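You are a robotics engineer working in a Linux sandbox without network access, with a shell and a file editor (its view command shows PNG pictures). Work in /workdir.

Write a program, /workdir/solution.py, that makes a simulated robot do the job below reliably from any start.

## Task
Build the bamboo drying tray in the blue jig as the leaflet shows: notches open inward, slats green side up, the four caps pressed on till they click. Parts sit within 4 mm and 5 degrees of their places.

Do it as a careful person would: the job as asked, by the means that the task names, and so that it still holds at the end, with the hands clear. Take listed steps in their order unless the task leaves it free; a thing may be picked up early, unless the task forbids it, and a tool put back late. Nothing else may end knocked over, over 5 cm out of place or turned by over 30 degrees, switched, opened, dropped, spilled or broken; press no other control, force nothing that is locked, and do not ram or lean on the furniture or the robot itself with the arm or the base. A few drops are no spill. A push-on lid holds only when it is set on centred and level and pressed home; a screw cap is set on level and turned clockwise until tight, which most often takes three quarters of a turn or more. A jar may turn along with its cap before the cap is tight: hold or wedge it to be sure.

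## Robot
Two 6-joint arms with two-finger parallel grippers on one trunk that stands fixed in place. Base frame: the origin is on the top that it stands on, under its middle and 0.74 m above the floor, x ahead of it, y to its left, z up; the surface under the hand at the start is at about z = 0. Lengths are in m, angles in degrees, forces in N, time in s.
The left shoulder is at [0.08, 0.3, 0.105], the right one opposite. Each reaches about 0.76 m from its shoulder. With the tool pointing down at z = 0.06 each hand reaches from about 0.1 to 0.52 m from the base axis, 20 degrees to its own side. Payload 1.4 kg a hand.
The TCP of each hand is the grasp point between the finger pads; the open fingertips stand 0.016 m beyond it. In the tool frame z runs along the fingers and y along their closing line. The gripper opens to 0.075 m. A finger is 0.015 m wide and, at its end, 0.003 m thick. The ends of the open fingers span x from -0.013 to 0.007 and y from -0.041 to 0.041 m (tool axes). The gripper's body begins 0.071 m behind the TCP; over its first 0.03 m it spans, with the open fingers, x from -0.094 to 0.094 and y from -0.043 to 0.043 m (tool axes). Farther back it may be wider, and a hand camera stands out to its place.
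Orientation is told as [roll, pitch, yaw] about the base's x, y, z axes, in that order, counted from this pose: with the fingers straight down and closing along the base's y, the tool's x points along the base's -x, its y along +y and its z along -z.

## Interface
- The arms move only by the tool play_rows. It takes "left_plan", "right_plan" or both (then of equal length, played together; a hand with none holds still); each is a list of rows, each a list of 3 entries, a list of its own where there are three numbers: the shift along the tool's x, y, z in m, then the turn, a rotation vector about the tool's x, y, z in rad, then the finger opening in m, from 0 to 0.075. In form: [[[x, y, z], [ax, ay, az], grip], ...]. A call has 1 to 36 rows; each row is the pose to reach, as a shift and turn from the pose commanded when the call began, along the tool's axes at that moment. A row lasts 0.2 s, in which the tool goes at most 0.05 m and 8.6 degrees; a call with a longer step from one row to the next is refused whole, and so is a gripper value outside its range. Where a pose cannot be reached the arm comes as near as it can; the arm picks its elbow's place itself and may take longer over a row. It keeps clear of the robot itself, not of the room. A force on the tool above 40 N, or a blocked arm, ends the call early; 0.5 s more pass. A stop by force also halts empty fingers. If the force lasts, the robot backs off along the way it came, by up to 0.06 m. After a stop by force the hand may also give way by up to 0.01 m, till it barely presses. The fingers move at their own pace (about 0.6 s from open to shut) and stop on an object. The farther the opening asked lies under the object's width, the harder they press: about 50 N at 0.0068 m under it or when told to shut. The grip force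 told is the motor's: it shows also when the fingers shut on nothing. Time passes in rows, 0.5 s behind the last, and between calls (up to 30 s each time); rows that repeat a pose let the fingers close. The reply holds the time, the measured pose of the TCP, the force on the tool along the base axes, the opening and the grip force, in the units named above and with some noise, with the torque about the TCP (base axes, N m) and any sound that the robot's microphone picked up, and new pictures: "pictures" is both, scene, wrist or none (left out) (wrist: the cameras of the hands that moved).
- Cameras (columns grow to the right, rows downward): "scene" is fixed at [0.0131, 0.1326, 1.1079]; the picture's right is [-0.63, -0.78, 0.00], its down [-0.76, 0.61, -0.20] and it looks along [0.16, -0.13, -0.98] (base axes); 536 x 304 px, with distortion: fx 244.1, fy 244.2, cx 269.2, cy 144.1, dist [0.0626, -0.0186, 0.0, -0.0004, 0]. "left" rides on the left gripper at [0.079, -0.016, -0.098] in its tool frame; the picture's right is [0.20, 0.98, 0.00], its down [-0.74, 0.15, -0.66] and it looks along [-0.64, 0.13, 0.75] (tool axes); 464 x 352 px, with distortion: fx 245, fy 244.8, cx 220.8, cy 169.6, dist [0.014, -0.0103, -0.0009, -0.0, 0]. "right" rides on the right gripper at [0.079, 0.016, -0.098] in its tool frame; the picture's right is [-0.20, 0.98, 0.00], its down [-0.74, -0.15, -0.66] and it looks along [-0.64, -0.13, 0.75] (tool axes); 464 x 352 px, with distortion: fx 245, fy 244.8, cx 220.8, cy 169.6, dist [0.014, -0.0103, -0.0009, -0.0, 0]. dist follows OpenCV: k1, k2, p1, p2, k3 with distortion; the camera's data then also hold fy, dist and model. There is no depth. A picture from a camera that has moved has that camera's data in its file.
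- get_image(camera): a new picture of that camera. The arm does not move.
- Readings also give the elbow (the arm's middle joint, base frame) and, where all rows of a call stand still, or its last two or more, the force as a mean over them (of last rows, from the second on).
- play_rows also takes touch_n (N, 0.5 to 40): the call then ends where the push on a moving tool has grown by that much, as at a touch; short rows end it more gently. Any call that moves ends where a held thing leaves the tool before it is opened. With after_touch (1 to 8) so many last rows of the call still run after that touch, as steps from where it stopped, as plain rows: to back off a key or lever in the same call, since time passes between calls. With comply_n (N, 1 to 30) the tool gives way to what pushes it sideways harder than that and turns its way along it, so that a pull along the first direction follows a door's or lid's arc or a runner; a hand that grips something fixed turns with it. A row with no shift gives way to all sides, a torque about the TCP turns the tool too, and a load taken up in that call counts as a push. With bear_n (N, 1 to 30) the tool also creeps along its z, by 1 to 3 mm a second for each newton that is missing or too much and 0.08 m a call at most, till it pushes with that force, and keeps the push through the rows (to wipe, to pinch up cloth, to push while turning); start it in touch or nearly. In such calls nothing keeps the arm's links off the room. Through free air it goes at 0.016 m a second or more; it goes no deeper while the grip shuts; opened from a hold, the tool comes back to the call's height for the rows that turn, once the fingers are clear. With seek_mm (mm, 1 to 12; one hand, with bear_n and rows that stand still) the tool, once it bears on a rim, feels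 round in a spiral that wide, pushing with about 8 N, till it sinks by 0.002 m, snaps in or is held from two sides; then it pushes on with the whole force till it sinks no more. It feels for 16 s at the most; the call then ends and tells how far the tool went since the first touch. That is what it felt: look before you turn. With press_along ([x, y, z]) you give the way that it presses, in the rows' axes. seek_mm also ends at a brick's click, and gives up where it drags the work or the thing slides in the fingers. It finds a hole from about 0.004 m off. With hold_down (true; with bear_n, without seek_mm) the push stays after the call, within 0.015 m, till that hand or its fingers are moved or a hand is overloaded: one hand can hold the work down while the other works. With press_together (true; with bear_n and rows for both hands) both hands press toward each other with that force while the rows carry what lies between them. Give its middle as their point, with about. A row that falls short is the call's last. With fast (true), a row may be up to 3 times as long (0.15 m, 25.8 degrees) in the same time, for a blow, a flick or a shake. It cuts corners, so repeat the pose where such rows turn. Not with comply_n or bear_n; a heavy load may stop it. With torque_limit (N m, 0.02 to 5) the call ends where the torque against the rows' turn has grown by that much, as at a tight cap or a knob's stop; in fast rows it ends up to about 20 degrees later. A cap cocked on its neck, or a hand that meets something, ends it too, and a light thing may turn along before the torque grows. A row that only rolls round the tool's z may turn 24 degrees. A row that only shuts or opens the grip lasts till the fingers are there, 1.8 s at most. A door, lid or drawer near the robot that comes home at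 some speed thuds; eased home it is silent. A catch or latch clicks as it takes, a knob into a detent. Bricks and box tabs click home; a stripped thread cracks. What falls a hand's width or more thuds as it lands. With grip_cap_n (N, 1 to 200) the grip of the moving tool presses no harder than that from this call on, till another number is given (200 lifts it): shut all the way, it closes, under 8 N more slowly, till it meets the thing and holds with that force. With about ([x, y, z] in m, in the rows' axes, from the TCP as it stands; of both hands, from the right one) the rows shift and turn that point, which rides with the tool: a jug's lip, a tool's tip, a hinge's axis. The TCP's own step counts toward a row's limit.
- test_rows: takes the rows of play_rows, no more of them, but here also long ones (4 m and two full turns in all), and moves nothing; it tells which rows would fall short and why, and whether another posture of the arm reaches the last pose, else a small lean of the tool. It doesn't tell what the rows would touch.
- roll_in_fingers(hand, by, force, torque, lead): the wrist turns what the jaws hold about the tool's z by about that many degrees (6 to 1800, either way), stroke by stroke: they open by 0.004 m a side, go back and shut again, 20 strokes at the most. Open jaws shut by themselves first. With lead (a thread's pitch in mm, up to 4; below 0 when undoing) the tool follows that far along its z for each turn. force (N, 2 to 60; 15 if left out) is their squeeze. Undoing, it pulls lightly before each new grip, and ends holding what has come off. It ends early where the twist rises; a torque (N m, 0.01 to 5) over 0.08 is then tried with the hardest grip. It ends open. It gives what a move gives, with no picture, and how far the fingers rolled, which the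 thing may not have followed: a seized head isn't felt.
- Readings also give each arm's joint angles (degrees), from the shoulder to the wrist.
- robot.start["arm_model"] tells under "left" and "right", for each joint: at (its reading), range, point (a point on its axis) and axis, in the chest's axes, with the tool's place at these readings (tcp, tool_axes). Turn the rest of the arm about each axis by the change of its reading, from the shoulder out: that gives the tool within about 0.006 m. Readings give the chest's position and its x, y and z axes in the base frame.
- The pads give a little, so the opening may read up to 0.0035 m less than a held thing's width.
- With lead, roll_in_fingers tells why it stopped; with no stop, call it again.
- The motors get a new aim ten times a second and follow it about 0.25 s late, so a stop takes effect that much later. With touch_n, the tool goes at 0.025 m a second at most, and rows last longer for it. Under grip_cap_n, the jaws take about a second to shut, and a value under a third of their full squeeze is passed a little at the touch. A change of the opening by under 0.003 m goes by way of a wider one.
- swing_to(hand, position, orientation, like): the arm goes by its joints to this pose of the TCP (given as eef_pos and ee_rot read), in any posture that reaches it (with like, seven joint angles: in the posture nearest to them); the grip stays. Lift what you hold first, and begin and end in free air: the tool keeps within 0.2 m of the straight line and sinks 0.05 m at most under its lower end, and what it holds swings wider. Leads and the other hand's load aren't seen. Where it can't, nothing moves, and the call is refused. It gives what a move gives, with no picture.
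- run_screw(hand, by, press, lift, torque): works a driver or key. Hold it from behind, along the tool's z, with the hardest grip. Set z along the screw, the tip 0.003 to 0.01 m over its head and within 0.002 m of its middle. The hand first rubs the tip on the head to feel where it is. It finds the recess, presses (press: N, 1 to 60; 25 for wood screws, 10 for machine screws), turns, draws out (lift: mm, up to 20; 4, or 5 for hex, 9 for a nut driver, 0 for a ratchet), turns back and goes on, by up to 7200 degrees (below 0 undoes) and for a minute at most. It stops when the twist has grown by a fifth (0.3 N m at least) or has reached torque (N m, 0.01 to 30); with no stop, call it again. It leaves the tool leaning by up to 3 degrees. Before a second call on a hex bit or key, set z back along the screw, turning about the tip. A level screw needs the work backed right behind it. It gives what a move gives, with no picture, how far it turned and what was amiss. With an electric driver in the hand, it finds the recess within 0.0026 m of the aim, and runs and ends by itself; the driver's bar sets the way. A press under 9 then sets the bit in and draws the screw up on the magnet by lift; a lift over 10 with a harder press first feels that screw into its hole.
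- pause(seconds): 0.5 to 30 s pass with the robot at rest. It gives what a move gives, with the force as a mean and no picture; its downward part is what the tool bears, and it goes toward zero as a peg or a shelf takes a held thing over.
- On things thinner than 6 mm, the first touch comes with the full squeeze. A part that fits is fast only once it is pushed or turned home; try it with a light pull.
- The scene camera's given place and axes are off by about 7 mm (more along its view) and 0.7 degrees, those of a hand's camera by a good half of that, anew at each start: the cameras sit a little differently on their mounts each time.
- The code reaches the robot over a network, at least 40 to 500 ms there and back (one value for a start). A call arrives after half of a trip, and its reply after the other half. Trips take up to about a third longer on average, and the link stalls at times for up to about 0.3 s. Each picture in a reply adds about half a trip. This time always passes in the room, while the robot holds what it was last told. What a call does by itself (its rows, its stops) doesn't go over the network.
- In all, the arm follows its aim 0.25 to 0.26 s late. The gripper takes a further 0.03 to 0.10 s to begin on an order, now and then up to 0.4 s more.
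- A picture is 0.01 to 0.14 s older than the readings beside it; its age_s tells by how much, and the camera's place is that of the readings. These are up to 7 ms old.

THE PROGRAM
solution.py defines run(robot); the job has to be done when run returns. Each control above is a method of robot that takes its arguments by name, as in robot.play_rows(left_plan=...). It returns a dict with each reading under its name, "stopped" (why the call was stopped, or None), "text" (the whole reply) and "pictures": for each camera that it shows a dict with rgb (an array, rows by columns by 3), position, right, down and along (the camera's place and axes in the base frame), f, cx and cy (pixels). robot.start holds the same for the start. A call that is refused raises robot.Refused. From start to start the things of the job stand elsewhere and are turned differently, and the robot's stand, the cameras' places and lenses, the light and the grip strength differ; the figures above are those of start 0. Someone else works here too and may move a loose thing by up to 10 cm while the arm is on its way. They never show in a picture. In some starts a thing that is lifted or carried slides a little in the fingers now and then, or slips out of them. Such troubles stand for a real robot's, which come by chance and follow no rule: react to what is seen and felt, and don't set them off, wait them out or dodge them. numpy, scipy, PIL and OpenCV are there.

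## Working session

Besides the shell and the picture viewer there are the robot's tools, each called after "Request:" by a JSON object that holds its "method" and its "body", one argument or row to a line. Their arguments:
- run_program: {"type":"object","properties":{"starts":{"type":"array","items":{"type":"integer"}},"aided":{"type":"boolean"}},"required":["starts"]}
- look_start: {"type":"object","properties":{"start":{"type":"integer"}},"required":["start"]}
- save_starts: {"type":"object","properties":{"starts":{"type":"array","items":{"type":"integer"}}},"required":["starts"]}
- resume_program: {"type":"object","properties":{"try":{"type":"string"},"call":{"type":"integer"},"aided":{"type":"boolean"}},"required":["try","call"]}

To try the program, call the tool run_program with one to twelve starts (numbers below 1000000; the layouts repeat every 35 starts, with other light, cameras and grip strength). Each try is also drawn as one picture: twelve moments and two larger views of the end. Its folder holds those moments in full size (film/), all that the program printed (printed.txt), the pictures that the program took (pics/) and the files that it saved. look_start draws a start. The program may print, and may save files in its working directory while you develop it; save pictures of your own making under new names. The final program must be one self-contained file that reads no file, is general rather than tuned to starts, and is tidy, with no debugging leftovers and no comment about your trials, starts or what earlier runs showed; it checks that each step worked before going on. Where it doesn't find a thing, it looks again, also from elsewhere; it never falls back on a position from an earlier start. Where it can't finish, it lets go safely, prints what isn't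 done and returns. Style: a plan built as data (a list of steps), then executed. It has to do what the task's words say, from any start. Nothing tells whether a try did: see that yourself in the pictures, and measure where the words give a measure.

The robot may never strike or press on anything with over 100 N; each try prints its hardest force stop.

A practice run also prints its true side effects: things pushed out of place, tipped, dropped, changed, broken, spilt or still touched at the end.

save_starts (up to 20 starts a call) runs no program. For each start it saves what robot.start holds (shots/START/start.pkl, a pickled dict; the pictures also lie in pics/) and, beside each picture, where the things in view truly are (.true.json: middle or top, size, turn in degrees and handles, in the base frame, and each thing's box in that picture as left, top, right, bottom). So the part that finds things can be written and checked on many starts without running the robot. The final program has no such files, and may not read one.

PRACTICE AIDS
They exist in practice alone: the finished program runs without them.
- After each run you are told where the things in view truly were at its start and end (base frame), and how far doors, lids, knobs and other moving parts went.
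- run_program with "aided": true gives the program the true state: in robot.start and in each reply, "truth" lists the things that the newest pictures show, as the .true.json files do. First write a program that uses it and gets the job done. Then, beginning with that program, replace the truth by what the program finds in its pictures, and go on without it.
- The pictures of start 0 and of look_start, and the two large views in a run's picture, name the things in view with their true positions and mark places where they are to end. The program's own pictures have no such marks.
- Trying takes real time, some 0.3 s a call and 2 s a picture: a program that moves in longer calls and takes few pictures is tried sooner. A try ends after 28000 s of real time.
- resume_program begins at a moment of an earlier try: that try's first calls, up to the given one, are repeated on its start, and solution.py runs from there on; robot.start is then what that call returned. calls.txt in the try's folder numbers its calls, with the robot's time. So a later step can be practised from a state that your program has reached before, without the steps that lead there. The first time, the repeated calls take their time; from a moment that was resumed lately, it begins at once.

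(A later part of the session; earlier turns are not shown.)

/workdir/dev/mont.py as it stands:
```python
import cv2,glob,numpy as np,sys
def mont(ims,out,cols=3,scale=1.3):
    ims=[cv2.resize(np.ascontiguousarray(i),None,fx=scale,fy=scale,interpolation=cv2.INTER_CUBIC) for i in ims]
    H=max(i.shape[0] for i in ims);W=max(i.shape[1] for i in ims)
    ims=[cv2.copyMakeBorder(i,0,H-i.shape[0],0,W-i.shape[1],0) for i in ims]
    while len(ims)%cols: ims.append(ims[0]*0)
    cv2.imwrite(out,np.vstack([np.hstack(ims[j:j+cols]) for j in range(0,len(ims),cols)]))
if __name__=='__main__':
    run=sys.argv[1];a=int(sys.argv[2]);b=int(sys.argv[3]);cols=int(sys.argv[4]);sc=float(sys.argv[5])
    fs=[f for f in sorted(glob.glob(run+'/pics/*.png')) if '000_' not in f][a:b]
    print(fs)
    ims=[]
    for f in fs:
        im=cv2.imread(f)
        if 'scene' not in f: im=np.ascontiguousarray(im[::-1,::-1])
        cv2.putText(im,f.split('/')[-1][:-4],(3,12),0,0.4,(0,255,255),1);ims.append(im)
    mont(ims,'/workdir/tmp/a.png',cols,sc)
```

```bash
cd /workdir; cat src/f_room.py
```

```text
# ---------------------------------------------------------------- room for the hands

def finger_points():
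    """Points on a finger's lower end, y from its jaw outward."""
    points = []
    for z in np.array([14.9, 12, 9, 5, 0, -6, -12]) * MM:
        x0, x1, inner, outer = (np.interp(-z, -FINGER[:, 0], FINGER[:, k]) for k in range(1, 5))
        points += [(x, y, z) for x in np.linspace(x0, x1, int((x1 - x0) / (4 * MM)) + 2) for y in (inner, outer)]
    return np.array(points)


def body_points():
    """Points on the rest of the hand: the camera, the fingers' roots, the palm and the wrist."""
    camera = product((0.068, 0.09), (-0.03, -0.015, 0, 0.015, 0.03), (-0.09, -0.11))
    roots = [(x, s * (0.015 + np.interp(-z, -FINGER[:, 0], FINGER[:, 4])), z) for z in (-0.025, -0.04, -0.055)
             for x in np.linspace(np.interp(-z, -FINGER[:, 0], FINGER[:, 1]), 0.006, 6) for s in (-1, 0, 1)]
    palm = product(np.linspace(-0.094, 0.006, 8), np.linspace(-0.043, 0.043, 7), [-0.066])
    wrist = product((-0.08, -0.044, -0.01), (-0.035, 0, 0.035), (-0.13, -0.2))
    return np.array([*camera, *roots, *palm, (0.01, 0, -0.11), (0.025, 0, -0.11), (0.045, 0, -0.11), *wrist])


FINGER_POINTS, BODY_POINTS = finger_points(), body_points()
BODY_CORNERS = BODY_POINTS[ConvexHull(BODY_POINTS).vertices]
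FEET = [(lathe(0, [(0.045, 0), (0.045, 0.16)], HAND), foot * [1, 1, 0]) for foot in SHOULDER.values()]
FEET += [(lathe(0, [(0.06, 0), (0.06, 0.7)], HAND), TRUNK[0])]


def jaw_points(opening):
    return np.vstack([(FINGER_POINTS + [0, opening / 2, 0]) * [1, s, 1] for s in (1, -1)])


class Room:
    """The robot's feet and the parts that lie about, but for one or only one: as solids, and as heights."""

    def __init__(self, belief, without=None, only=None):
        base = belief.arms["right"].base_pose()
        parts = [part for part in ([only] if only else belief.parts) if part is not without and not part.holder]
        placed = [(solid, part.pose) for part in parts for solid in part.form.shape.solids]
        placed += [(solid, base @ pose(foot)) for solid, foot in FEET]
        self.solids = [(apply(T, solid.corners), solid.bounds @ inverse(T)) for solid, T in placed]
        self.height = np.zeros(CELLS, np.float32)
        for corners, _ in sorted(self.solids, key=lambda solid: solid[0][:, 2].max()):
            cover(self.height, corners, float(corners[:, 2].max()))
        self.wide = grown(self.height, 8 * MM)

    def gap(self, poses, points):
        """The least height of these points over what lies under them or close beside."""
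        world = apply(poses, points)
        return (world[..., 2] - self.wide[cells_of(world)]).min(-1)

    def clearance(self, poses, points, enough=0.01):
        """The least distance of these points from any solid; below zero inside one."""
        world = apply(poses, points)
        least, low, high = np.full(len(world), enough), world.min(1) - enough, world.max(1) + enough
        for corners, planes in self.solids:
            near = ((corners.max(0) > low) & (corners.min(0) < high)).all(1)
            if near.any():
                least[near] = np.minimum(least[near], (world[near] @ planes[:, :3].T + planes[:, 3]).max(-1).min(-1))
        return least

    def resting(self, form, T):
        """How a part comes to rest if it is let down over this place."""
        T, half = levelled(T, 0), form.length / 2 - 3 * MM
        along, slopes = np.linspace(-half, half, 60), np.linspace(-0.4, 0.4, 161) * (form.kind != "cap")
        heights = self.height[cells_of(apply(T, along[:, None] * [1, 0, 0]))]
        middles = (heights - slopes[:, None] * along).max(1) + 1e-4 * np.abs(slopes)
        return raised(T, middles.min()) @ pose(axes=turn((0, -np.arctan(slopes[middles.argmin()]), 0)))


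def risk(foreign, poses, points=BODY_CORNERS):
    """How deep these points may reach into foreign things, with a margin."""
    world = apply(poses, points)
    height = foreign[cells_of(world)]
    return ((height > 0) * np.maximum(height + 0.02 - world[..., 2], 0)).max(-1)


# ---------------------------------------------------------------- choosing grasps

OPEN = 0.075
NEVER, RELAY_COST, DRAG_COST = 1000.0, 3.0, 9.0
PAD = np.array([0.0005, 0, 0.009])
TIP_HEIGHT = {"batten": 3 * MM, "rail": 2.5 * MM, "slat": 2 * MM, "strip": 2 * MM, "cap": 4 * MM}


def tilted(tilt):
    """Tool axes with the camera looking along +x and the fingers leaning that way."""
    return pose(axes=turn((0, -tilt, 0)) @ TOOL_DOWN)


def pivot(degrees):
    """A turn about the pads, in the tool's frame."""
    return about(PAD, (0, degrees * DEG, 0))


@cache
class Grasps:
    """The ways to hold a part of some form, as poses of the tool in the part's frame."""

    def __init__(self, form):
        half, rows = form.length / 2, []
        behind, tilts = [half], [-15, 0, 10, 20, 28, 36, 42, 47, 51]
        if form.kind == "cap":
            tilts += [54] + [-25, -35] * form.tipped
        else:
            behind = np.r_[0.011, np.arange(0.02, half + 0.001, 0.0175), half + 0.02, 2 * half - 0.03]
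        for tilt, back, way in product(tilts, behind, form.likes if form.round else (np.eye(4), HALF_TURN)):
            axes = tilted(tilt * DEG)
            height = max(TIP_HEIGHT[form.kind] - apply(axes, FINGER_POINTS)[:, 2].min(),
                         3 * MM - apply(axes, BODY_POINTS)[:, 2].min())
            tool = pose((back - half - apply(axes, [PAD])[0, 0], 0, height)) @ axes
            # The camera should see the part's near end while the part is fitted.
            end = inverse(tool) @ [-half, 0, form.height, 1]
            hidden = np.arctan2(0.079 - end[0], end[2] + 0.098) < 9 * DEG
            carry = 0.3 * (abs(back - half) / 0.06) ** 2 + ((tilt - 18) / 45) ** 2 + (back < 0.02 < half)
            fitting = 2.5 * hidden + (max(tilt - (15 if form.round else 25), 0) / 10) ** 2 + (max(10 - tilt, 0) / 20) ** 2
            rows.append((way @ tool, apply(way, [[back - half, 0, 0]])[0], carry, fitting + 3 * (back < 0.03 < half)))
        self.tools, self.points, self.carry, self.fitting = (np.array(column) for column in zip(*rows))


@dataclass
class Move:
    """What is done with a part at one go: "fit", "lay", "tip", "hand over" or "press" after a grasp;
    "drag" or "steady" with the shut fingertips."""
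    way: str
    cost: float
    part: Part
    side: str
    tool: np.ndarray
    opening: float = 0.0
    target: np.ndarray = None


class Planner:
    """Finds the cheapest way to bring a part to its place, by way of resting places if need be."""

    def __init__(self, belief, foreign, bare, part):
        self.arms, self.foreign, self.bare = list(belief.arms.values()), foreign, bare
        self.part, self.form, self.grasps = part, part.form, Grasps(part.form)
        self.room, self.own = Room(belief, without=part), Room(belief, only=part)

    def reach_costs(self, tools):
        """For each arm and each pose of the tool: how awkward it is to get there."""
        costs = np.full((len(self.arms), *tools.shape[:-2]), 2 * NEVER)
        for cost, arm in zip(costs, self.arms):
            room = arm.joints(tools)[1] / DEG
            able = room > 2
            chosen = tools[able]
            above = arm.joints(raised(chosen, 0.04))[1] / DEG
            gap = self.room.gap(chosen, BODY_CORNERS)
            cost[able] = (np.maximum(1 - room[able] / 12, 0) ** 2 * 2 + np.clip(1 - above / 4, 0, 3) * 0.3
                          + np.clip(1 - gap / 0.015, 0, 1) ** 2 * 3 + NEVER * (gap < MM) + 100 * risk(self.foreign, chosen))
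        return costs

    def crowding(self, tools):
        """How tight it is round the fingers, with the least opening that suits and takes in nothing else."""
        openings = np.minimum(self.form.width + np.array([2, 4, 6, 9, 13, 20, 30, 42, 60]) * MM, OPEN)
        own, others = (np.array([room.clearance(tools, jaw_points(opening), 6 * MM) for opening in openings])
                       for room in (self.own, self.room))
        gaps = np.minimum(own, np.minimum.accumulate(others))
        gap, body = gaps.max(0), np.minimum(self.own.gap(tools, BODY_POINTS), self.room.gap(tools, BODY_POINTS))
        cost = 6 * (1 - gap / (6 * MM)) ** 4 + 3 * np.maximum(1 - body / 0.012, 0) ** 2
        return cost + NEVER * ((gap < -MM) | (body < 0)), openings[gaps.argmax(0)]

    @cached_property
    def starts(self):
        """For each arm and grasp: its cost, the angle by which the part swings as the jaws shut, and their opening."""
        grasps, T = self.grasps, self.part.pose
        best = np.full((len(self.arms), len(grasps.tools)), NEVER)
        swings, openings = np.zeros(best.shape), np.zeros(best.shape)
        for swing in np.array([0] if self.form.kind == "cap" else [0, -15, 15, -30, 30, -45, 45]) * DEG:
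            swung, halfway = (np.array([T @ about(point, angle * UP) for point in grasps.points]) for angle in (swing, swing / 2))
            tools = swung @ grasps.tools
            cost = self.reach_costs(tools) + grasps.carry + (2.5 + abs(swing) / (20 * DEG)) * (swing != 0)
            for failed in self.part.failed:
                cost += 4 * np.exp(-(np.linalg.norm((tools - failed)[:, :3] * [2, 2, 2, 50], axis=(1, 2))) ** 2)
            able = (cost < best).any(0)
            if not able.any():
                continue
            crowding, opening = np.zeros((2, len(tools)))
            crowding[able], opening[able] = self.crowding(tools[able])
            if swing:
                outline = self.form.underside() + 5 * MM * UP
                for poses in (swung[able], halfway[able]):
                    crowding[able] += 4 * ((self.room.clearance(poses, outline) < MM) | (risk(self.foreign, poses, outline) > 0))
            better = (cost + crowding < best) & able
            best, swings, openings = (np.where(better, new, old) for new, old in
                                      ((cost + crowding, best), (swing, swings), (opening, openings)))
        return best, swings, openings

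    def goal_costs(self, goals):
        """For each arm, each of these poses and each grasp: the cost of fitting the part there."""
        tools = goals[:, None] @ self.grasps.tools
        costs = self.reach_costs(tools) + self.grasps.fitting
        if self.form.round:
            costs += [(arm.joints(tools)[0][..., 5] / (50 * DEG)) ** 2 for arm in self.arms]
        able = (costs < NEVER).any(0)
        if able.any():
            fingers = self.room.clearance(tools[able], jaw_points(self.form.width + 6 * MM))
            costs[:, able] += NEVER * (fingers < MM) + 3 * np.maximum(1 - self.room.gap(tools[able], BODY_POINTS) / 0.012, 0) ** 2
        return costs

    def resting_places(self):
        """Poses on the table or on the jig where the part can lie with room round it, and how doubtful each is."""
        chance = np.random.default_rng(len(self.part.failed))
        spots = np.array([flat(*row) for row in chance.uniform([-0.2, -0.4, -np.pi], [0.27, 0.38, np.pi], (12000, 3))])
        cells = cells_of(apply(spots, self.form.underside(0.015, 0.022)))
        level = spots[:, 2, 3] = self.room.height[cells].max(1)
        middle = np.abs(apply(spots, self.form.corners() * [0.5, 1, 0])[..., :2]) < [0.09, 0.11]
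        on_jig = (np.abs(level - JIG_TOP) < 0.1 * MM) & middle.all((1, 2))
        unknown = np.where(on_jig, 0, 1 - self.bare[cells].mean(1))
        doubt = 3 * (unknown > 0) + 30 * unknown + NEVER * (~on_jig & (level > 0) | (self.foreign[cells].max(1) > 0))
        best = np.argsort(doubt, kind="stable")[:900]
        return spots[best], doubt[best]

    def move(self, way, onward, targets=None):
        """The cheapest grasp, given what each arm and grasp costs from there on and where it brings the part."""
        costs, swings, openings = self.starts
        arm, k = at = np.unravel_index((costs + onward).argmin(), costs.shape)
        tool = about(self.grasps.points[k], swings[at] * UP) @ self.grasps.tools[k]
        return Move(np.broadcast_to(way, costs.shape)[at], (costs + onward)[at], self.part, self.arms[arm].side, tool,
                    openings[at], None if targets is None else targets[at])

    def barred(self, side):
        """A cost for each arm that rules out all but this one, if one is named."""
        return np.array([[NEVER * (side not in (None, arm.side))] for arm in self.arms])

    def move_to(self, goals, side=None):
        """The first move on the way to any of these poses, where the hand on this side is to fit the part."""
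        if not self.form.tipped:
            way, costs = "fit", self.goal_costs(goals) + self.barred(side)[:, None]
        elif self.form.kind == "cap":
            way, (goals, costs) = "tip", self.tipping()
        else:
            return self.hand_over()
        onward, targets, ways = costs.min(1), goals[costs.argmin(1)], np.full(costs[:, 0].shape, way)
        if (self.starts[0] + onward).min() > RELAY_COST + 1.5 and self.starts[0].min() < NEVER:
            spots, doubt = self.resting_places()
            rest = self.reach_costs(spots[:, None] @ self.grasps.tools)
            for _ in range(2):
                from_spot = (rest + (onward + self.grasps.carry)[:, None]).min((0, 2)) + doubt + RELAY_COST
                by_spot = rest + from_spot[:, None]
                better = by_spot.min(1) < onward
                onward, ways[better], targets[better] = np.minimum(onward, by_spot.min(1)), "lay", spots[by_spot.argmin(1)[better]]
        return self.move(ways, onward, targets)

    def aside(self, goals):
        """Where to lay down the part that is held, to take it again; and the pivot that the hand needs for that."""
        spots, doubt = self.resting_places()
        onward = np.zeros((2, 1)) if self.form.tipped else self.goal_costs(goals).min(1)
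        rest = self.reach_costs(spots[:, None] @ self.grasps.tools) + self.grasps.carry
        doubt += np.minimum((rest + onward[:, None]).min((0, 2)), rest.min((0, 2)) + 2 * RELAY_COST)
        doubt += 3 * np.linalg.norm(spots[:, :3, 3] - self.part.pose[:3, 3], axis=1)
        leans = np.array([0, -8, 8, -16, 16, -28, 28])
        tools = spots[:, None] @ inverse(self.part.own_pose()) @ np.array([pivot(lean) for lean in leans])
        costs = self.reach_costs(tools)[self.arms.index(self.part.holder)] + doubt[:, None] + np.abs(leans) / 2
        spot, lean = np.unravel_index(costs.argmin(), costs.shape)
        return spots[spot], leans[lean]

    def tipping(self):
        """Poses in which a cap is pitched so far that it falls on its next face, and the costs of setting it there."""
        spots, doubt = self.resting_places()
        pitched = pose(axes=turn((0, -62 * DEG, 0)))
        targets = spots @ raised(pitched, MM - apply(pitched, self.form.corners())[:, 2].min())
        doubt += 5 * np.linalg.norm(spots[:, :2, 3], axis=1)
        return targets, self.reach_costs(targets[:, None] @ self.grasps.tools) + doubt[:, None]

    def meeting(self, giver, held):
        """How the other hand takes the part over so that it holds it upright: the cost, the giver's pose, the grasp."""
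        upright, held = UPRIGHT[self.form.kind], held @ self.form.upright
        grasps, first = Grasps(upright), self.arms.index(giver)
        theirs = np.vstack([jaw_points(upright.width), jaw_points(upright.width + 0.03), BODY_POINTS])
        mine = cKDTree(np.vstack([jaw_points(self.form.width), jaw_points(self.form.width + 0.02), BODY_POINTS]))
        apart = mine.query(apply(held @ grasps.tools, theirs))[0].min(1)
        rows = np.random.default_rng(0).uniform([0.24, -0.05, 0.16, -180, -15, -180], [0.4, 0.05, 0.22, 180, 15, 180], (5000, 6))
        places = np.tile(np.eye(4), (len(rows), 1, 1))
        places[:, :3, 3], places[:, :3, :3] = rows[:, :3], Rotation.from_euler("xyz", rows[:, 3:], degrees=True).as_matrix()

        def cost(number, tools):
            """Each hand should point toward the other's side."""
            inward = -np.sign(SHOULDER[self.arms[number].side][1]) * tools[..., 1, 2]
            return self.reach_costs(giver.base_pose() @ tools)[number] + 20 * np.maximum(0.6 - inward, 0)

        giving = cost(first, places @ inverse(held))
        best = np.argsort(giving)[:300]
        costs = (giving[best, None] + cost(1 - first, places[best, None] @ grasps.tools) + grasps.carry
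                 + 8 * np.maximum(1 - apart / 0.03, 0) ** 2 + NEVER * (apart < 0.01))
        place, k = np.unravel_index(costs.argmin(), costs.shape)
        return costs.min(), giver.base_pose() @ places[best[place]] @ inverse(held), grasps.tools[k]

    def hand_over(self):
        """The move that takes a tipped part so that the other hand can take it over."""
        costs = self.starts[0]
        onward = np.full(costs.shape, NEVER)
        for arm, k in zip(*np.unravel_index(np.argsort(costs, axis=None)[:24], costs.shape)):
            if costs[arm, k] < (costs + onward).min() - 1:
                onward[arm, k] = self.meeting(self.arms[arm], inverse(self.grasps.tools[k]))[0]
        return self.move("hand over", onward)

    def touch(self, way, tools, costs):
        """The cheapest move that sets the shut fingertips on the part, with one of these poses of the tool."""
        world = self.part.pose @ tools
        body = np.minimum(self.own.gap(world, BODY_POINTS), self.room.gap(world, BODY_POINTS))
        costs = costs + self.reach_costs(world) + 3 * np.maximum(1 - body / 0.012, 0) ** 2
        costs += NEVER * (self.room.clearance(world, jaw_points(0)) < 0)
        arm, k = at = np.unravel_index(costs.argmin(), costs.shape)
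        return Move(way, costs[at], self.part, self.arms[arm].side, tools[k])

    def steady(self, side, other):
        """The move with which the hand on this side holds a strip down, well away from the other hand's pose."""
        tips, shifts = Grasps(UPRIGHT["cap"]), np.array([-0.09, -0.06, -0.03, 0.03, 0.06, 0.09])
        tools = np.vstack([pose((x, 0, self.form.height - TIP_HEIGHT["cap"])) @ tips.tools for x in shifts])
        world = self.part.pose @ tools
        apart = cKDTree(apply(other, BODY_POINTS)).query(apply(world, BODY_CORNERS))[0].min(1)
        costs = np.tile(tips.carry, len(shifts)) + 10 * np.maximum(1 - apart / 0.12, 0) ** 2 + NEVER * (apart < 0.04)
        return self.touch("steady", tools, costs + 8 * (0.3 - np.linalg.norm(world[:, :2, 3] - other[:2, 3], axis=1)) + self.barred(side))

    def drag(self):
        """The move that draws the part out of a tight spot, under the shut fingertips."""
        tools = raised(self.grasps.tools, self.form.height - TIP_HEIGHT[self.form.kind])
        move, T, outline = self.touch("drag", tools, 5 * self.grasps.carry), self.part.pose, self.form.underside() + 5 * MM * UP
        ways = 0.03 * UPRIGHT["cap"].likes[:, :3, 0]
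        room = sum(self.room.clearance(np.array([pose(share * way) @ T for way in ways]), outline, 0.03) for share in (0.3, 0.6, 1))
        move.target = pose(ways[room.argmax()]) @ T
        return move
```

```bash
cd /workdir; cat src/h_eyes.py
```

```text
# ---------------------------------------------------------------- looking

SEEN = 0.42
VIEWS = np.array([flat(0, 0, swing * DEG) @ flat(radius, 0, roll * DEG, z) @ tilted(tilt * DEG)
                  for swing, radius, roll, (tilt, z) in
                  product(range(-96, 97, 8), np.arange(0.18, 0.55, 0.06), range(-105, 106, 35),
                          ((0, 0.11), (15, 0.17), (20, 0.11), (28, 0.22)))])


@dataclass
class Shot:
    hand: Hand
    reply: dict
    picture: Picture
    clear: np.ndarray

    def sharpness(self, points):
        return sharpness(self.picture, self.clear, self.picture.pose, points)[0]


class Eyes:
    """Finds the jig and the parts, and keeps their poses up to date."""

    def __init__(self, robot):
        self.robot, self.belief = robot, Belief(robot.start, flat(-0.3, 0.1, 0))
        self.foreign, self.bare = np.zeros(CELLS, np.float32), np.zeros(CELLS, np.uint8)
        self.hands = {side: Hand(robot, self.belief, side, self.foreign) for side in SHOULDER}
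        self.lenses, self.clear, self.chance = {}, {}, np.random.default_rng(0)
        # Where lost parts may lie, and where parts were looked for in vain: forms with poses.
        self.hints, self.ghosts = [], []

    def use(self, side):
        for other in self.hands.values():
            if other.side != side:
                other.park()
        return self.hands[side]

    def picture(self, hand):
        pictures = hand.reply.get("pictures") or {}
        if hand.side not in pictures:
            pictures = self.robot.get_image(camera=hand.side)["pictures"]
        return Picture(pictures[hand.side])

    def look(self, hand, part, guesses, enough=SEEN):
        """Corrects the state from the hand's picture if it shows the part near one of these poses.

        Each guess is a pose, its doubt, and by how much better it must fit than the first.
        """
        picture, number, fits = self.picture(hand), self.belief.parts.index(part), []

        def attempt(T, doubt, handicap):
            with self.belief.supposing():
                part.anchor = T
                part.loosen(doubt)
                self.belief.state.loosen(hand.arm.play, spread([0.3 * DEG * (handicap > 0)] * 6))
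                fit = self.belief.fit(hand.arm, picture)
                offset = picture.offset(number, part.form) if part.kind != "cap" else 0
                shifted = part.own_pose(fit.mean) @ pose((offset, 0, 0)), doubt + spread([MM] * 3, [0] * 3), handicap
            fits.append((fit.score(part) - handicap, fit, T, abs(offset) > 2.5 * MM and shifted))
            log("    try", round(fit.score(part), 2), "offset", round(offset / MM), "shows %.2f" % picture.shows(number))
            return fit.score(part)

        for guess in guesses:
            if attempt(*guess) > 0.65 + 2 * guess[2]:
                break
        shifted = max(fits, key=lambda row: row[0])[3]
        if shifted:
            attempt(*shifted)
        _, fit, T, _ = max(fits, key=lambda row: row[0])
        log("   look %.2f" % fit.overall, [round(float(row[1].score(part)), 2) for row in fits], "took", [row[1] for row in fits].index(fit), fit.scores.get(part, (0, 0))[1])
        if fit.overall < SEEN or fit.score(part) < enough:
            return False
        part.anchor = T
        self.belief.accept(fit)
        return True

    def spot(self, hand, part, size):
        """Whether the picture shows a part that lies free about where it is thought to."""
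        return self.look(hand, part, [(part.pose, part.form.doubt_at(part.pose, each), handicap)
                                      for each, handicap in ((size, 0), (size, 0.04), (9 * MM, 0.1))])

    def has_shifted(self, hand, part):
        """Whether a small part looks otherwise in the fingers than it did when it was taken."""
        picture = self.picture(hand)
        picture.pose = hand.arm.camera(self.belief.state.mean)[0]
        middle = picture.pixels(picture.local(apply(part.pose, [0.65 * part.form.height * UP])))[0]
        return picture.moved_since(part.as_taken, middle)

    def tell_ends(self, hand, part):
        """Turns a part round in the belief, if its two ends differ and the picture fits that better."""
        if len(part.form.likes) == 1:
            picture, scores = self.picture(hand), []
            for T in (part.pose, part.pose @ HALF_TURN):
                with self.belief.supposing():
                    part.put(T, part.form.doubt_at(T, 2 * MM))
                    scores.append(self.belief.fit(hand.arm, picture).score(part))
            log("   ends", np.round(scores, 2))
            if scores[1] > scores[0] + 0.04:
                part.put(T, part.form.doubt_at(T, 2 * MM))

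    def calibrate(self):
        """Learns from the fingers how each camera sits, and draws the arms back."""
        for side, hand in self.hands.items():
            if side not in self.clear:
                self.belief.accept(self.belief.fit(hand.arm, self.picture(hand), fingers=True))
                hand.grip = 0.0
                inward = hand.aim + [-np.sign(SHOULDER[side][1]) * 8 * DEG, -4 * DEG, 0, 0, 0, 0]
                hand.go([inward, PARKED, PARKED, PARKED], picture=True)
                hand.parked = True
                picture = self.lenses[side] = self.picture(hand)
                picture.pose = hand.arm.camera(self.belief.state.mean)[0]
                self.clear[side] = past_fingers(picture, hand.arm.bodies(hand.tool))

    def scene_chart(self):
        for hand in self.hands.values():
            hand.park()
        picture, chart = Picture(self.robot.get_image(camera="scene")["pictures"]["scene"]), Chart()
        picture.pose = self.belief.arms["right"].base_pose() @ picture.pose
        chart.add(picture, past_robot(picture, self.belief.arms.values()))
        return chart

    def hand_chart(self):
        self.foreign[:] = self.scene_chart().foreign()
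        return self.chart(self.tour(self.table_points((0, 0), 0.4), 8, 0.2))

    def chart(self, shots, level=0.0):
        chart = Chart(level)
        for shot in shots:
            with self.belief.recalling(shot.hand.arm, shot.reply):
                shot.picture.pose = shot.hand.arm.camera(self.belief.state.mean)[0]
            chart.add(shot.picture, shot.clear)
        return chart

    def viewpoints(self, points, sides=SHOULDER):
        """All safe poses to look from, with their cameras' places and how sharply each shows these points."""
        room, views, cameras, sharp = Room(self.belief), [], [], []
        for side in sides:
            hand = self.hands[side]
            tools = hand.arm.base_pose() @ pose(SHOULDER[side] * [1, 1, 0]) @ VIEWS
            tools = tools[(hand.arm.joints(tools)[1] > 2 * DEG) & (room.gap(tools, BODY_POINTS) > 0.03)
                          & (risk(self.foreign, tools) == 0)]
            camera = tools @ inverse(hand.tool) @ hand.arm.camera(self.belief.state.mean)[0]
            views += [(side, T) for T in tools]
            cameras.append(camera[:, :3, 3])
            sharp += [sharpness(self.lenses[side], self.clear[side], some, points)[0].astype(np.float32)
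                      for some in np.array_split(camera, 30)]
        return views, np.vstack(cameras), np.vstack(sharp)

    def best_views(self, views, worth, count):
        """The worthiest views, unlike each other."""
        tools = np.array([T for _, T in views])
        for _ in range(count):
            side, T = views[worth.argmax()]
            worth = worth * (1 - 0.8 * np.exp(-(((tools - T)[:, :3] * [1, 1, 1, 10]) ** 2).sum((1, 2))))
            yield side, T

    def shoot(self, side, T):
        hand = self.use(side)
        here = hand.arm.tool_at(hand.aim)
        if hand.grip > 0 and hand.aloft(here)[2, 3] > here[2, 3] + 5 * MM:
            hand.glide(hand.aloft(here))
        hand.grip = 0.0
        hand.travel(T, picture=True)
        picture = self.picture(hand)
        picture.pose = hand.arm.camera(self.belief.state.mean)[0]
        return Shot(hand, hand.reply, picture, self.clear[side] & past_robot(picture, self.belief.arms.values(), hand.arm))

    def learn(self, shot, part=None, enough=0.55):
        """Corrects the state from a shot, if that fits well enough."""
        with self.belief.recalling(shot.hand.arm, shot.reply):
            fit = self.belief.fit(shot.hand.arm, shot.picture)
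            if fit.score(part) > enough:
                self.belief.accept(fit)
        return fit

    def find_jig(self, chart):
        """Sets the frame on the jig, roughly from a chart and then exactly from each hand."""
        found = chart.find(UPRIGHT["jig"])
        if not found:
            raise Trouble("the jig is not to be seen")
        # The jig looks the same both ways round; take the way that faces ahead.
        frame = found[0] if found[0][0, 0] > 0 else found[0] @ HALF_TURN
        for arm in self.belief.arms.values():
            arm.anchor = inverse(frame) @ arm.anchor
        self.foreign[:] = self.scene_chart().foreign()
        shots = []
        for side in self.hands:
            views, _, sharp = self.viewpoints(UPRIGHT["jig"].shape.samples[::40, :3], [side])
            tries = (self.shoot(*view) for view in self.best_views(views, np.minimum(sharp, 0.5).sum(1), 7))
            good = list(islice((shot for shot in tries if self.learn(shot).overall > 0.55), 3))
            if len(good) < 2:
                raise Trouble(f"the {side} camera does not find the jig")
            shots += good
        return shots

    def in_play(self, points):
        """Whether a part could lie at these points."""
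        reach = np.min([np.linalg.norm(points - hand.foot, axis=-1) for hand in self.hands.values()], 0)
        ahead = points[..., 0] > self.hands["left"].foot[0] - 0.1
        return (reach < 0.76) & ahead & (np.abs(points[..., 1]) < 0.47) & (self.foreign[cells_of(points)] == 0)

    def table_points(self, centre, radius):
        points = GRID[::12, ::12].reshape(-1, 3)
        return points[self.in_play(points) & (np.linalg.norm(points[:, :2] - centre, axis=1) < radius)]

    def tour(self, points, count, enough, shots=()):
        """Takes so many more shots, chosen to show all these points sharply, and each from several sides."""
        views, _, sharp = self.viewpoints(points)
        sharp = np.clip(sharp - 0.2, 0, enough) * self.chance.uniform(0.85, 1, (len(views), 1)).astype(np.float32)
        seen, tools, chosen = np.zeros(len(points), np.float32), np.array([T for _, T in views]), []
        for shot in shots:
            seen = np.maximum(seen, np.clip(shot.sharpness(points) - 0.2, 0, enough))
        fresh = np.ones(len(views))
        for _ in range(count):
            best = ((np.maximum(sharp - seen, 0) + 0.03 * sharp).sum(1) * fresh).argmax()
            chosen.append(views[best])
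            seen = np.maximum(seen, sharp[best])
            fresh *= 1 - 0.8 * np.exp(-(((tools - tools[best])[:, :3] * [1, 1, 1, 8]) ** 2).sum((1, 2)))
        chosen.sort(key=lambda view: (self.hands[view[0]].parked, view[0], self.hands[view[0]].arm.joints(view[1])[0][0]))
        shots = list(shots)
        for view in chosen:
            shots.append(self.shoot(*view))
            self.learn(shots[-1])
        return shots

    def survey(self, centre=(0, 0), radius=1.0, shots=(), untouched=False):
        """Looks over the table round a point and finds the parts that are missing; untouched ones lie upright on it."""
        shots = self.tour(self.table_points(centre, radius), round(4 + 12 * radius), 0.3 if radius > 0.3 else 0.6, shots)
        charts = [self.chart(shots, level) for level in ([0] if untouched else [0, 0.022, 0.044])]
        for kinds in (("slat", "rail", "batten", "strip"), ("cap",)):
            forms = [form for kind in kinds if self.belief.missing(kind) for form in FORMS[kind]
                     if not (untouched and form.tipped)]
            guesses = [guess for form, chart in product(forms, charts) for guess in self.guesses(form, chart, centre, radius)]
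            self.identify(guesses + [hint for hint in self.hints if hint[0] in forms], shots)
        for shot in shots:
            self.learn(shot, enough=0.5)
        self.bare[:] = np.where(charts[0].sharp > 0.2, charts[0].bare(), self.bare)
        return charts[0]

    def guesses(self, form, chart, centre, radius):
        """The poses, on the table or on what stands there, in which a chart may show a part of this form."""
        room = Room(self.belief)
        places = [T for T in chart.find(form, self.belief.parts, centre, radius) if self.in_play(T[:3, 3])]
        places = places[:len(self.belief.missing(form.kind)) + 4]
        places += [T for T in (room.resting(form, T) for T in places) if T[2, 3] > MM]
        return [(form, T @ way) for T in places if abs(T[2, 3] + form.height - CHART_HEIGHT - chart.level) < 0.014
                for way in ([np.eye(4), HALF_TURN] if len(form.likes) == 1 else [np.eye(4)])]

    def identify(self, guesses, shots):
        """Tries these forms and poses against the pictures, and keeps what fits best."""
        trials = []
        for form, T in guesses:
            rating, T = self.trial(self.belief.missing(form.kind)[0], form, T, shots)
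            in_vain = sum(ghost is form and np.linalg.norm((T - there)[:3, 3]) < 0.01 for ghost, there in self.ghosts)
            trials.append((rating - 0.15 * in_vain - 0.03 * form.tipped - 0.03 * (T[2, 3] > MM), form, T))
        for rating, form, T in sorted(trials, key=lambda trial: -trial[0]):
            core = form.underside(-4 * MM, -4 * MM) * [0.8, 1, 1] + (min(form.height, 0.016) - 3 * MM) * UP
            log("  trial", form.kind, FORMS[form.kind].index(form), round(rating, 2), T[:3, 3].round(3), round(yaw_of(T) / DEG), len(self.belief.missing(form.kind)))
            if rating > SEEN and self.belief.missing(form.kind) and Room(self.belief).clearance(T[None], core)[0] > 0:
                self.belief.missing(form.kind)[0].put(T, form.doubt_at(T, 3 * MM), form=form)
                log("  FOUND")

    def trial(self, part, form, T, shots):
        """How well the part, put about here, fits the pictures that show the place best; and where it then lies."""
        points, ratings = apply(T, form.underside()), [(0, 4)]
        with self.belief.supposing():
            part.put(T, form.doubt_at(T, 6 * MM), form=form)
            for shot in sorted(shots, key=lambda shot: -np.sqrt(shot.sharpness(points)).sum())[:3]:
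                score, count = self.learn(shot, part, SEEN).scores.get(part, (0, 0))
                if count:
                    share = shot.picture.shows(self.belief.parts.index(part))
                    ratings.append((score * min(share / 0.7, 1) + 0.2 * (share - 1), count))
                if count > 40 and max(ratings)[0] < 0.1:
                    break
                part.loosen(form.lying(1.5 * MM))
            T = part.pose
        rating, count = np.array(ratings).T
        return np.average(rating, weights=count), T

    def search(self):
        """Looks for the parts that were lost from sight, in ever wider circles round where they may be."""
        while self.hints:
            form, T = self.hints[0]
            for radius in (0.17, 0.3, 1.0):
                if self.belief.missing(form.kind) and len(self.table_points(T[:2, 3], radius)):
                    self.survey(T[:2, 3], radius)
            self.hints = [hint for hint in self.hints if hint[0].kind != form.kind]

    def side_views(self, hand, part):
        """Poses from which this hand's camera sees the part from its side, where a raised end shows."""
        points = apply(part.pose, part.form.ends + part.form.height * UP)
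        views, cameras, sharp = self.viewpoints(np.vstack([points, points.mean(0) + 0.02 * UP]), [hand.side])
        rays = points[None] - cameras[:, None]
        oblique = np.abs(rays @ part.pose[:3, 1]) / np.linalg.norm(rays, axis=2)
        way = np.linalg.norm((np.array([T for _, T in views]) - hand.tool)[:, :3] * [1, 1, 1, 4], axis=(1, 2))
        worth = (sharp.min(1) + 0.05 * sharp.mean(1)) * (0.1 + np.minimum(oblique, 0.55).min(1)) / (4 + way)
        return self.best_views(views, worth, 2)
```

```bash
cd /workdir; ls runs | tail -15; cat dev/harness.py; cat dev/at.py dev/pics.py dev/c2.py; ls runs/017*55*/ | head -40
```

```text
013_start31
013_start5
014_start5
015_start5
016_start5
017_start35
017_start38
017_start40
017_start43
017_start45
017_start48
017_start54
017_start55
017_start60
017_start62
"""dev harness: logs to log.txt, records calls, checkpoints before each step, resumes from them"""
import kin,core,shutil,pickle,glob,time,os,traceback,json
import numpy as np
def save(job,R,fn,core=core):
    ids={id(f):(k,i) for k,fs in core.FORMS.items() for i,f in enumerate(fs)};ids[id(R)]='R'
    shots,job.jig_shots=job.jig_shots,[]
    class P(pickle.Pickler):
        def persistent_id(s,o): return ids.get(id(o))
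    P(open(fn,'wb')).dump(job);job.jig_shots=shots
def restore(R,fn,core=core):
    class U(pickle.Unpickler):
        def persistent_load(s,i): return R if i=='R' else core.FORMS[i[0]][i[1]]
    return U(open(fn,'rb')).load()
class Rec(kin.Rec):
    t=0;t0=time.time();limit=4600
    def __getattr__(s,name):
        g=kin.Rec.__getattr__(s,name)
        def h(**k):
            if time.time()-s.t0>s.limit: raise Exception('real time limit')
            if s.f.tell()>30e6: s.f=open(f'log{s.n:04d}.pkl','wb')
            r=g(**k);s.t=r.get('time_s',s.t);return r
        return h
def run(robot):
    cfg=json.load(open('/workdir/dev/cfg.json')) if os.path.exists('/workdir/dev/cfg.json') else {}
    shutil.copy('/workdir/dev/core.py','core_used.py');R=Rec(robot);R.limit=cfg.get('limit',4600);f=open('log.txt','w');t0=time.time()
    def log(*w,quiet=False): quiet or print(f'{R.n:4d} {R.t:6.0f} {time.time()-t0:5.0f}|',*w,file=f,flush=True)
    def both(*w): log('PRINT',*w);print(*w)
    core.log=log;core.print=both;co=core.Job.carry_out
    def carry_out(job,step):
        k=core.make_plan().index(step)
        if k in cfg.get('skip',[]): return True
        if k>=cfg.get('until',99): return False
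        save(job,R,f'ckpt_{k:02d}_call{R.n}_t{R.t:.1f}.pkl');log('STEP',k,step);return co(job,step)
    core.Job.carry_out=carry_out
    try:
        job=None
        if R.start['time_s']>0:
            fn=glob.glob('/workdir/runs/'+cfg['ckpt'])[0];b=os.path.basename(fn).split('_')
            R.n=int(b[2][4:]);R.t=R.start['time_s'];job=restore(R,fn);log('resumed',fn)
        if cfg.get('hook'): __import__(cfg['hook']).install(core,R,cfg)
        if job: job.run(core.make_plan()[int(b[1]):])
        else: core.run(R)
    except Exception: log(traceback.format_exc());print(traceback.format_exc()[-200:])
    log('END');print('END calls',R.n,'sim',R.t,'real',round(time.time()-t0),'cpu',round(time.process_time()))
"""at(run,N): the job as it stood at the look after call N (replayed from the last checkpoint with the run's own core)"""
import sys,glob,pickle,importlib.util,os
os.environ['OPENBLAS_NUM_THREADS']='1'
import numpy as np
class End(BaseException): pass
class Refused(Exception): pass
def calls(run):
    l=open(f'/workdir/runs/{run}/log.txt').readline();n=int(l.split()[0]) if 'resumed' in l else 0
    for fn in sorted(glob.glob(f'/workdir/runs/{run}/log*.pkl')):
        f=open(fn,'rb')
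        while True:
            try: name,k,r=pickle.load(f)
            except EOFError: break
            if r is not None: yield n,name,k,r;n+=1
class R:
    Refused=Refused
    def __init__(s,run,n0,stop):
        s.it=calls(run);s.n=n0;s.stop=stop
        for n,_,_,r in s.it:
            if n==0 or not hasattr(s,'start'): s.start=r
            if n>=n0: break
    def __getattr__(s,name):
        if name.startswith('_') or name=='start': raise AttributeError(name)
        def f(**k):
            if s.n>=s.stop: raise End
            s.n,nm,k0,r=next(s.it)
            assert nm==name,(s.n,nm,name)
            return r
        return f
def core_of(run):
    sp=importlib.util.spec_from_file_location('core',f'/workdir/runs/{run}/core_used.py');C=importlib.util.module_from_spec(sp);sys.modules['core']=C;sp.loader.exec_module(C);return C
def at(run,N,C=None,method='look',verbose=False):
    C=C or core_of(run);C.log=(lambda *a,quiet=False:quiet or print(*a)) if verbose else lambda *a,**k:None
    cks=[(int(os.path.basename(f).split('_')[2][4:]),f) for f in glob.glob(f'/workdir/runs/{run}/ckpt_*')]
    n0,fn=max([c for c in cks if c[0]<N or c[0]==0],default=(0,None));r=R(run,n0,N+(method!='look')*999)
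    class U(pickle.Unpickler):
        def persistent_load(s,i): return r if i=='R' else C.FORMS[i[0]][i[1]]
    got=[];cls=C.Eyes if hasattr(C.Eyes,method) else C.Job;orig=getattr(cls,method)
    def look(self,*a,**k):
        if r.n>=N: got.append((a,k));raise End
        return orig(self,*a,**k)
    setattr(cls,method,look)
    try:
        job=U(open(fn,'rb')).load();job.run(C.make_plan()[int(os.path.basename(fn).split('_')[1]):])
    except End: pass
    setattr(cls,method,orig)
    return C,job,got[0] if got else None
"""pics.py RUN cols scale x0 y0 x1 y1 call... : wrist pictures (upright) of these calls (a-b ranges allowed)"""
import sys,numpy as np,cv2
from mont import mont
from at import calls
run=sys.argv[1];cols=int(sys.argv[2]);sc=float(sys.argv[3]);x0,y0,x1,y1=map(int,sys.argv[4:8]);want=set();ims=[]
for a in sys.argv[8:]:
    a=a.split('-');want|=set(range(int(a[0]),int(a[-1])+1))
for n,name,k,r in calls(run):
    if n>max(want): break
    if n in want:
        for c,p in (r.get('pictures') or {}).items():
            im=np.asarray(p['rgb'])[:,:,::-1]
            if c!='scene': im=im[::-1,::-1][y0:y1,x0:x1]
            im=cv2.resize(np.ascontiguousarray(im),None,fx=sc,fy=sc,interpolation=cv2.INTER_CUBIC)
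            cv2.putText(im,f'{n} {c}',(3,14),0,0.5,(0,255,255),1);ims.append(im)
mont(ims,'/workdir/tmp/a.png',cols,1)
import sys,pickle,glob
from at import calls
import numpy as np
run,a,b=sys.argv[1],int(sys.argv[2]),int(sys.argv[3])
for n,name,k,r in calls(run):
    if n>b: break
    if n<a: continue
    s='left' if 'left_plan' in k or k.get('hand')=='left' else 'right'
    t=r.get('truth') or []
    if n==a and len(sys.argv)>4: print(t[:2])
    def f(x): return x['name'].split()[-1][:4]+str([round(v*1000,1) for v in x['centre']]).replace('.0','').replace(' ','')+('t%d'%x['tilt'] if x['tilt'] else '')
    print(n,name[:5],s[0],r.get('time_s'),k.get('bear_n',''),r.get('heard') or '',r.get(s+'_eef_pos'),r.get(s+'_wrist_force'),' '.join(f(x) for x in t if 'slat' not in x['name']))
calls.txt
ckpt_00_call0_t0.0.pkl
ckpt_01_call31_t160.2.pkl
ckpt_02_call47_t242.6.pkl
ckpt_03_call63_t313.0.pkl
ckpt_04_call67_t338.0.pkl
ckpt_05_call83_t411.7.pkl
ckpt_06_call100_t482.4.pkl
ckpt_07_call105_t509.2.pkl
ckpt_08_call120_t576.4.pkl
ckpt_09_call135_t641.5.pkl
ckpt_10_call149_t701.1.pkl
ckpt_11_call164_t765.8.pkl
ckpt_12_call178_t826.7.pkl
ckpt_13_call192_t888.8.pkl
ckpt_14_call216_t998.6.pkl
ckpt_15_call229_t1051.4.pkl
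ckpt_16_call255_t1161.8.pkl
ckpt_17_call260_t1187.1.pkl
ckpt_18_call280_t1277.3.pkl
ckpt_19_call298_t1353.6.pkl
ckpt_20_call303_t1380.4.pkl
ckpt_21_call335_t1509.9.pkl
ckpt_22_call352_t1579.1.pkl
ckpt_23_call501_t2094.1.pkl
core_used.py
film
film.png
log.pkl
log.txt
log0089.pkl
log0196.pkl
log0304.pkl
log0400.pkl
log0522.pkl
pics
printed.txt
solution.py
```

```bash
cd /workdir; awk '$1>=352' runs/017_start55/log.txt | grep -v "settle\|try \|look \|trial\|STOP" | cut -c1-190 | head -120
```

```text
heard: snap
heard: snap
 352   1579  2187| STEP 22 fit the cap at x = +0.072, y = +0.132 of the jig
 352   1579  2188| fit the cap at x = +0.072, y = +0.132 of the jig: fit right cost 0.0 form 0 tilt 10 at 0.000 opening 0.031 from [ 0.173 -0.087  0.   ]
 355   1596  2204|   at grasp [ 0.2  0.8  1.7  0.1 -0.2  0. ]
 356   1598  2206|   width 0.0168
 358   1601  2212|    patch 0.67 0.67 (np.int64(14), np.int64(6))
 358   1601  2212|    in hand [ 0.  -0.1 -0.1 -0.   0.   0. ]
 359   1609  2223|    patch 0.28 0.18 (np.int64(8), np.int64(6))
 359   1609  2223|    in hand [ -1.   -0.1   5.5   0.1 -12.2  -0. ]
 359   1609  2223| PRINT While trying to fit the cap at x = +0.072, y = +0.132 of the jig: the cap does not sit in the fingers as it was taken
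 361   1619  2239|    patch 0.41 0.12 (np.int64(9), np.int64(5))
 361   1619  2239|    in hand [-0.5 -0.2  2.2  0.1 -4.3  0. ]
 362   1624  2247|    patch 0.56 0.37 (np.int64(19), np.int64(6))
 362   1624  2248|    in hand [-0.8 -0.2  1.5  0.   1.9  0. ]
 362   1624  2248|   laid [[1.6, 1.9, -0.0], [1.6, 1.9, -0.0]]
 364   1629  2254| fit the cap at x = +0.072, y = +0.132 of the jig: fit right cost 0.0 form 0 tilt 10 at 0.000 opening 0.031 from [0.073 0.196 0.   ]
 367   1644  2269|   at grasp [-1.   0.1  0.4  0.   0.1  0.1]
 368   1646  2271|   width 0.017
 370   1649  2275|    patch 0.85 0.85 (np.int64(14), np.int64(6))
 370   1649  2275|    in hand [ 0.3 -0.1 -0.1 -0.   0.1  0. ]
 371   1656  2284|    patch 0.23 0.14 (np.int64(1), np.int64(0))
 371   1656  2284|    in hand [ 0.2 -0.  -0.2  0.1  0.2 -0. ]
 371   1656  2284|   steady None
 372   1660  2291|    patch 0.38 0.12 (np.int64(0), np.int64(0))
 372   1660  2291|    in hand [ -0.3  -0.1   3.8   0.1 -12.8  -0. ]
 372   1660  2291| PRINT While trying to fit the cap at x = +0.072, y = +0.132 of the jig: the cap does not sit in the fingers as it was taken
 374   1670  2307|    patch 0.42 0.09 (np.int64(10), np.int64(0))
 374   1670  2307|    in hand [-0.8 -0.2  2.3  0.1 -4.5  0. ]
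 375   1676  2314|    patch 0.34 0.08 (np.int64(19), np.int64(4))
 375   1676  2315|    in hand [-1.6 -0.1  2.5 -0.   0.2 -0. ]
 375   1676  2315|   laid [[1.1, 2.1, -1.8], [1.1, 2.1, -1.8]]
 377   1680  2321| fit the cap at x = +0.072, y = +0.132 of the jig: fit right cost 0.0 form 0 tilt 10 at 0.000 opening 0.031 from [0.075 0.195 0.   ]
 380   1696  2334|   at grasp [-0.3  0.6  1.6  0.1 -0.1 -0.2]
 381   1698  2336|   width 0.017
 383   1701  2342|    patch 0.9 0.9 (np.int64(14), np.int64(6))
 383   1701  2342|    in hand [-0.7  0.  -0.3 -0.   0.1  0. ]
 384   1707  2351|    patch 0.2 0.11 (np.int64(17), np.int64(10))
 384   1707  2351|    in hand [ 0.  -0.1 -0.1  0.   0.1 -0. ]
 384   1707  2351|   steady None
 385   1712  2359|    patch 0.23 0.1 (np.int64(0), np.int64(0))
 385   1712  2359|    in hand [ -0.2   0.1   4.9   0.1 -10.8  -0. ]
 385   1712  2359| PRINT While trying to fit the cap at x = +0.072, y = +0.132 of the jig: the cap does not sit in the fingers as it was taken
 387   1722  2375|    patch 0.37 0.18 (np.int64(10), np.int64(3))
 387   1722  2375|    in hand [-0.2 -0.4  1.2  0.1 -7.6 -0. ]
 388   1728  2385|    patch 0.3 0.05 (np.int64(0), np.int64(4))
 388   1728  2385|    in hand [-1.8 -0.1  2.6 -0.1  0.5 -0. ]
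 388   1728  2385|   laid [[-0.2, 2.4, -3.5], [-0.2, 2.4, -3.5]]
 390   1733  2392| fit the cap at x = +0.072, y = +0.132 of the jig: fit right cost 0.0 form 0 tilt 10 at 0.000 opening 0.031 from [0.074 0.195 0.   ]
 393   1748  2408|   at grasp [-0.8  0.3  1.3  0.2 -0.1  0.3]
 394   1750  2411|   width 0.0169
 396   1754  2417|    patch 0.84 0.84 (np.int64(14), np.int64(6))
 396   1754  2417|    in hand [ 0.2 -0.1 -0.2 -0.   0.1  0. ]
 397   1760  2427|    patch 0.2 0.1 (np.int64(8), np.int64(6))
 397   1760  2427|    in hand [ 0.1 -0.  -0.2  0.   0.2 -0. ]
 397   1760  2427|   steady None
 398   1764  2434|    patch 0.32 0.11 (np.int64(0), np.int64(0))
 398   1764  2434|    in hand [ -0.   -0.1   3.9   0.  -13.3  -0. ]
 398   1764  2434| PRINT While trying to fit the cap at x = +0.072, y = +0.132 of the jig: the cap does not sit in the fingers as it was taken
 400   1774  2449|    patch 0.33 0.14 (np.int64(10), np.int64(2))
 400   1774  2450|    in hand [ 1.6 -0.4 -1.2 -0.1 -6.1 -0.1]
 401   1780  2458|    patch 0.42 0.34 (np.int64(0), np.int64(3))
 401   1780  2458|    in hand [-0.3  0.1  0.2  0.1  0.6  0. ]
 401   1780  2458|   laid [[1.1, -0.3, -0.9], [1.1, -0.3, -0.9]]
 403   1785  2465| fit the cap at x = +0.072, y = +0.132 of the jig: fit right cost 0.0 form 0 tilt 10 at 0.000 opening 0.031 from [ 0.074  0.195 -0.   ]
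 406   1801  2479|   at grasp [-0.4 -0.6 -0.3  0.  -0.1 -0.1]
 407   1803  2481|   width 0.0169
 409   1806  2487|    patch 0.93 0.93 (np.int64(14), np.int64(6))
 409   1806  2487|    in hand [-0.2 -0.  -0.1 -0.   0.1  0. ]
 410   1812  2496|    patch 0.25 0.1 (np.int64(9), np.int64(8))
 410   1812  2497|    in hand [  0.8  -0.1   3.8  -0.  -11.7   0. ]
 410   1812  2497| PRINT While trying to fit the cap at x = +0.072, y = +0.132 of the jig: the cap does not sit in the fingers as it was taken
 412   1822  2510|    patch 0.34 0.26 (np.int64(10), np.int64(4))
 412   1822  2510|    in hand [-0.8 -0.2  0.5  0.1 -3.  -0. ]
 413   1827  2517|    patch 0.31 0.3 (np.int64(28), np.int64(8))
 413   1827  2517|    in hand [-0.2 -0.   0.4 -0.   0.  -0. ]
 413   1827  2517|   laid [[1.4, -1.0, -3.0], [1.4, -1.0, -3.0]]
 415   1832  2523| fit the cap at x = +0.072, y = +0.132 of the jig: fit right cost 0.0 form 0 tilt 10 at 0.000 opening 0.031 from [ 0.072  0.195 -0.   ]
 418   1847  2536|   at grasp [ 0.4  0.6  3.6  0.3 -0.2  0.1]
 419   1850  2537|   at grasp again [ 1.9  0.6 -2.1  0.4 -0.3  0.2]
 420   1852  2539|   width 0.0171
 422   1855  2545|    patch 0.8 0.8 (np.int64(14), np.int64(6))
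 422   1855  2545|    in hand [-0.2 -0.  -0.3 -0.   0.1  0. ]
 423   1861  2554|    patch 0.29 0.18 (np.int64(17), np.int64(10))
 423   1861  2554|    in hand [ 0.2  0.   5.4  0.  -8.9  0. ]
 423   1861  2554| PRINT While trying to fit the cap at x = +0.072, y = +0.132 of the jig: the cap does not sit in the fingers as it was taken
 425   1870  2568|    patch 0.52 0.46 (np.int64(9), np.int64(5))
 425   1870  2568|    in hand [-0.5 -0.1  0.8 -0.1 -1.1 -0. ]
 426   1876  2576|    patch 0.48 0.48 (np.int64(14), np.int64(6))
 426   1876  2576|    in hand [ 0.4  0.   0.2 -0.   0.9 -0. ]
 426   1876  2576|   laid [[0.2, -0.9, 0.1], [0.2, -0.9, 0.1]]
 428   1880  2582| fit the cap at x = +0.072, y = +0.132 of the jig: fit right cost 0.0 form 0 tilt 10 at 0.000 opening 0.031 from [0.063 0.196 0.   ]
 431   1895  2597|   at grasp [ 0.8  0.1  3.8  0.3 -0.3  0.1]
 432   1898  2599|   at grasp again [ 0.6 -0.2 -1.2  0.4 -0.2 -0.1]
 433   1900  2601|   width 0.0167
 435   1903  2607|    patch 0.81 0.81 (np.int64(14), np.int64(6))
 435   1903  2607|    in hand [-0.4 -0.  -0.2 -0.   0.1  0. ]
 436   1908  2615|    patch 0.26 0.22 (np.int64(8), np.int64(9))
 436   1908  2615|    in hand [ 0.1 -0.  -0.   0.   0.1 -0. ]
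 436   1908  2615|   steady None
 437   1913  2622|    patch 0.24 0.2 (np.int64(8), np.int64(8))
 437   1913  2622|    in hand [ 0.1 -0.  -0.   0.   0.1 -0. ]
 437   1913  2622|   miss [[-0.5, -1.3, -1.2], [-0.5, -1.3, -1.2]]
 438   1918  2628|   miss [[0.0, -0.1, -0.3], [0.0, -0.1, -0.3]]
 439   1922  2638|    patch 0.25 0.2 (np.int64(0), np.int64(0))
 439   1922  2638|    in hand [ 0.1 -0.  -0.1  0.   0.1 -0. ]
 439   1922  2638|   down 0.5 [[0.5, 0.2, 3.8], [0.5, 0.2, 3.8]]
 440   1925  2646|    patch 0.25 0.2 (np.int64(0), np.int64(0))
 440   1925  2646|    in hand [ 0.1  0.  -0.   0.   0.1 -0. ]
 442   1930  2657|   bear 7 [ 0.9 -0.1  0.3] lean [-0.7 -0.6] [ 73.5 131.1  73.3] False
 443   1934  2663|    patch 0.23 0.2 (np.int64(8), np.int64(8))
 443   1934  2663|    in hand [ 0.  -0.  -0.1  0.   0.1 -0. ]
 445   1939  2674|   bear 12 [0.5 0.6 0.4] lean [-1.8 -1.1] [ 72.8 131.6  73.3] False
 446   1942  2680|    patch 0.23 0.19 (np.int64(8), np.int64(8))
 446   1942  2680|    in hand [ 0.  -0.  -0.   0.   0.1 -0. ]
 448   1947  2689|   bear 9 [0.5 0.4 0.5] lean [-1.4 -0.8] [ 72.8 131.6  73.4] False
 449   1950  2695|    patch 0.22 0.2 (np.int64(8), np.int64(8))
 449   1950  2695|    in hand [ 0.   0.  -0.   0.   0.1 -0. ]
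 451   1956  2707|   bear 16 [ 1.  -0.5  0.9] lean [-2.1 -1.4] [ 73.2 130.5  73.8] False
 452   1959  2713|    patch 0.23 0.19 (np.int64(9), np.int64(8))
```

```bash
cd /workdir/dev; python3 pics.py 017_start55 6 2.5 180 90 300 220 357-359 369-372 382-385 434-439 ; grep -h "patch" ../runs/017_*/log.txt | awk '{print $5,$6,$7,$8}' | sed 's/np.int64//g' | sort | awk '{b=int($1*10); c[b]++; if ($1>$2+0.1) m[b]++} END{for(i=0;i<10;i++) print i/10,c[i],m[i]}'
```

```text
0  
0.1 1 
0.2 21 5
0.3 22 8
0.4 16 5
0.5 28 2
0.6 37 
0.7 56 1
0.8 66 
0.9 170 
```

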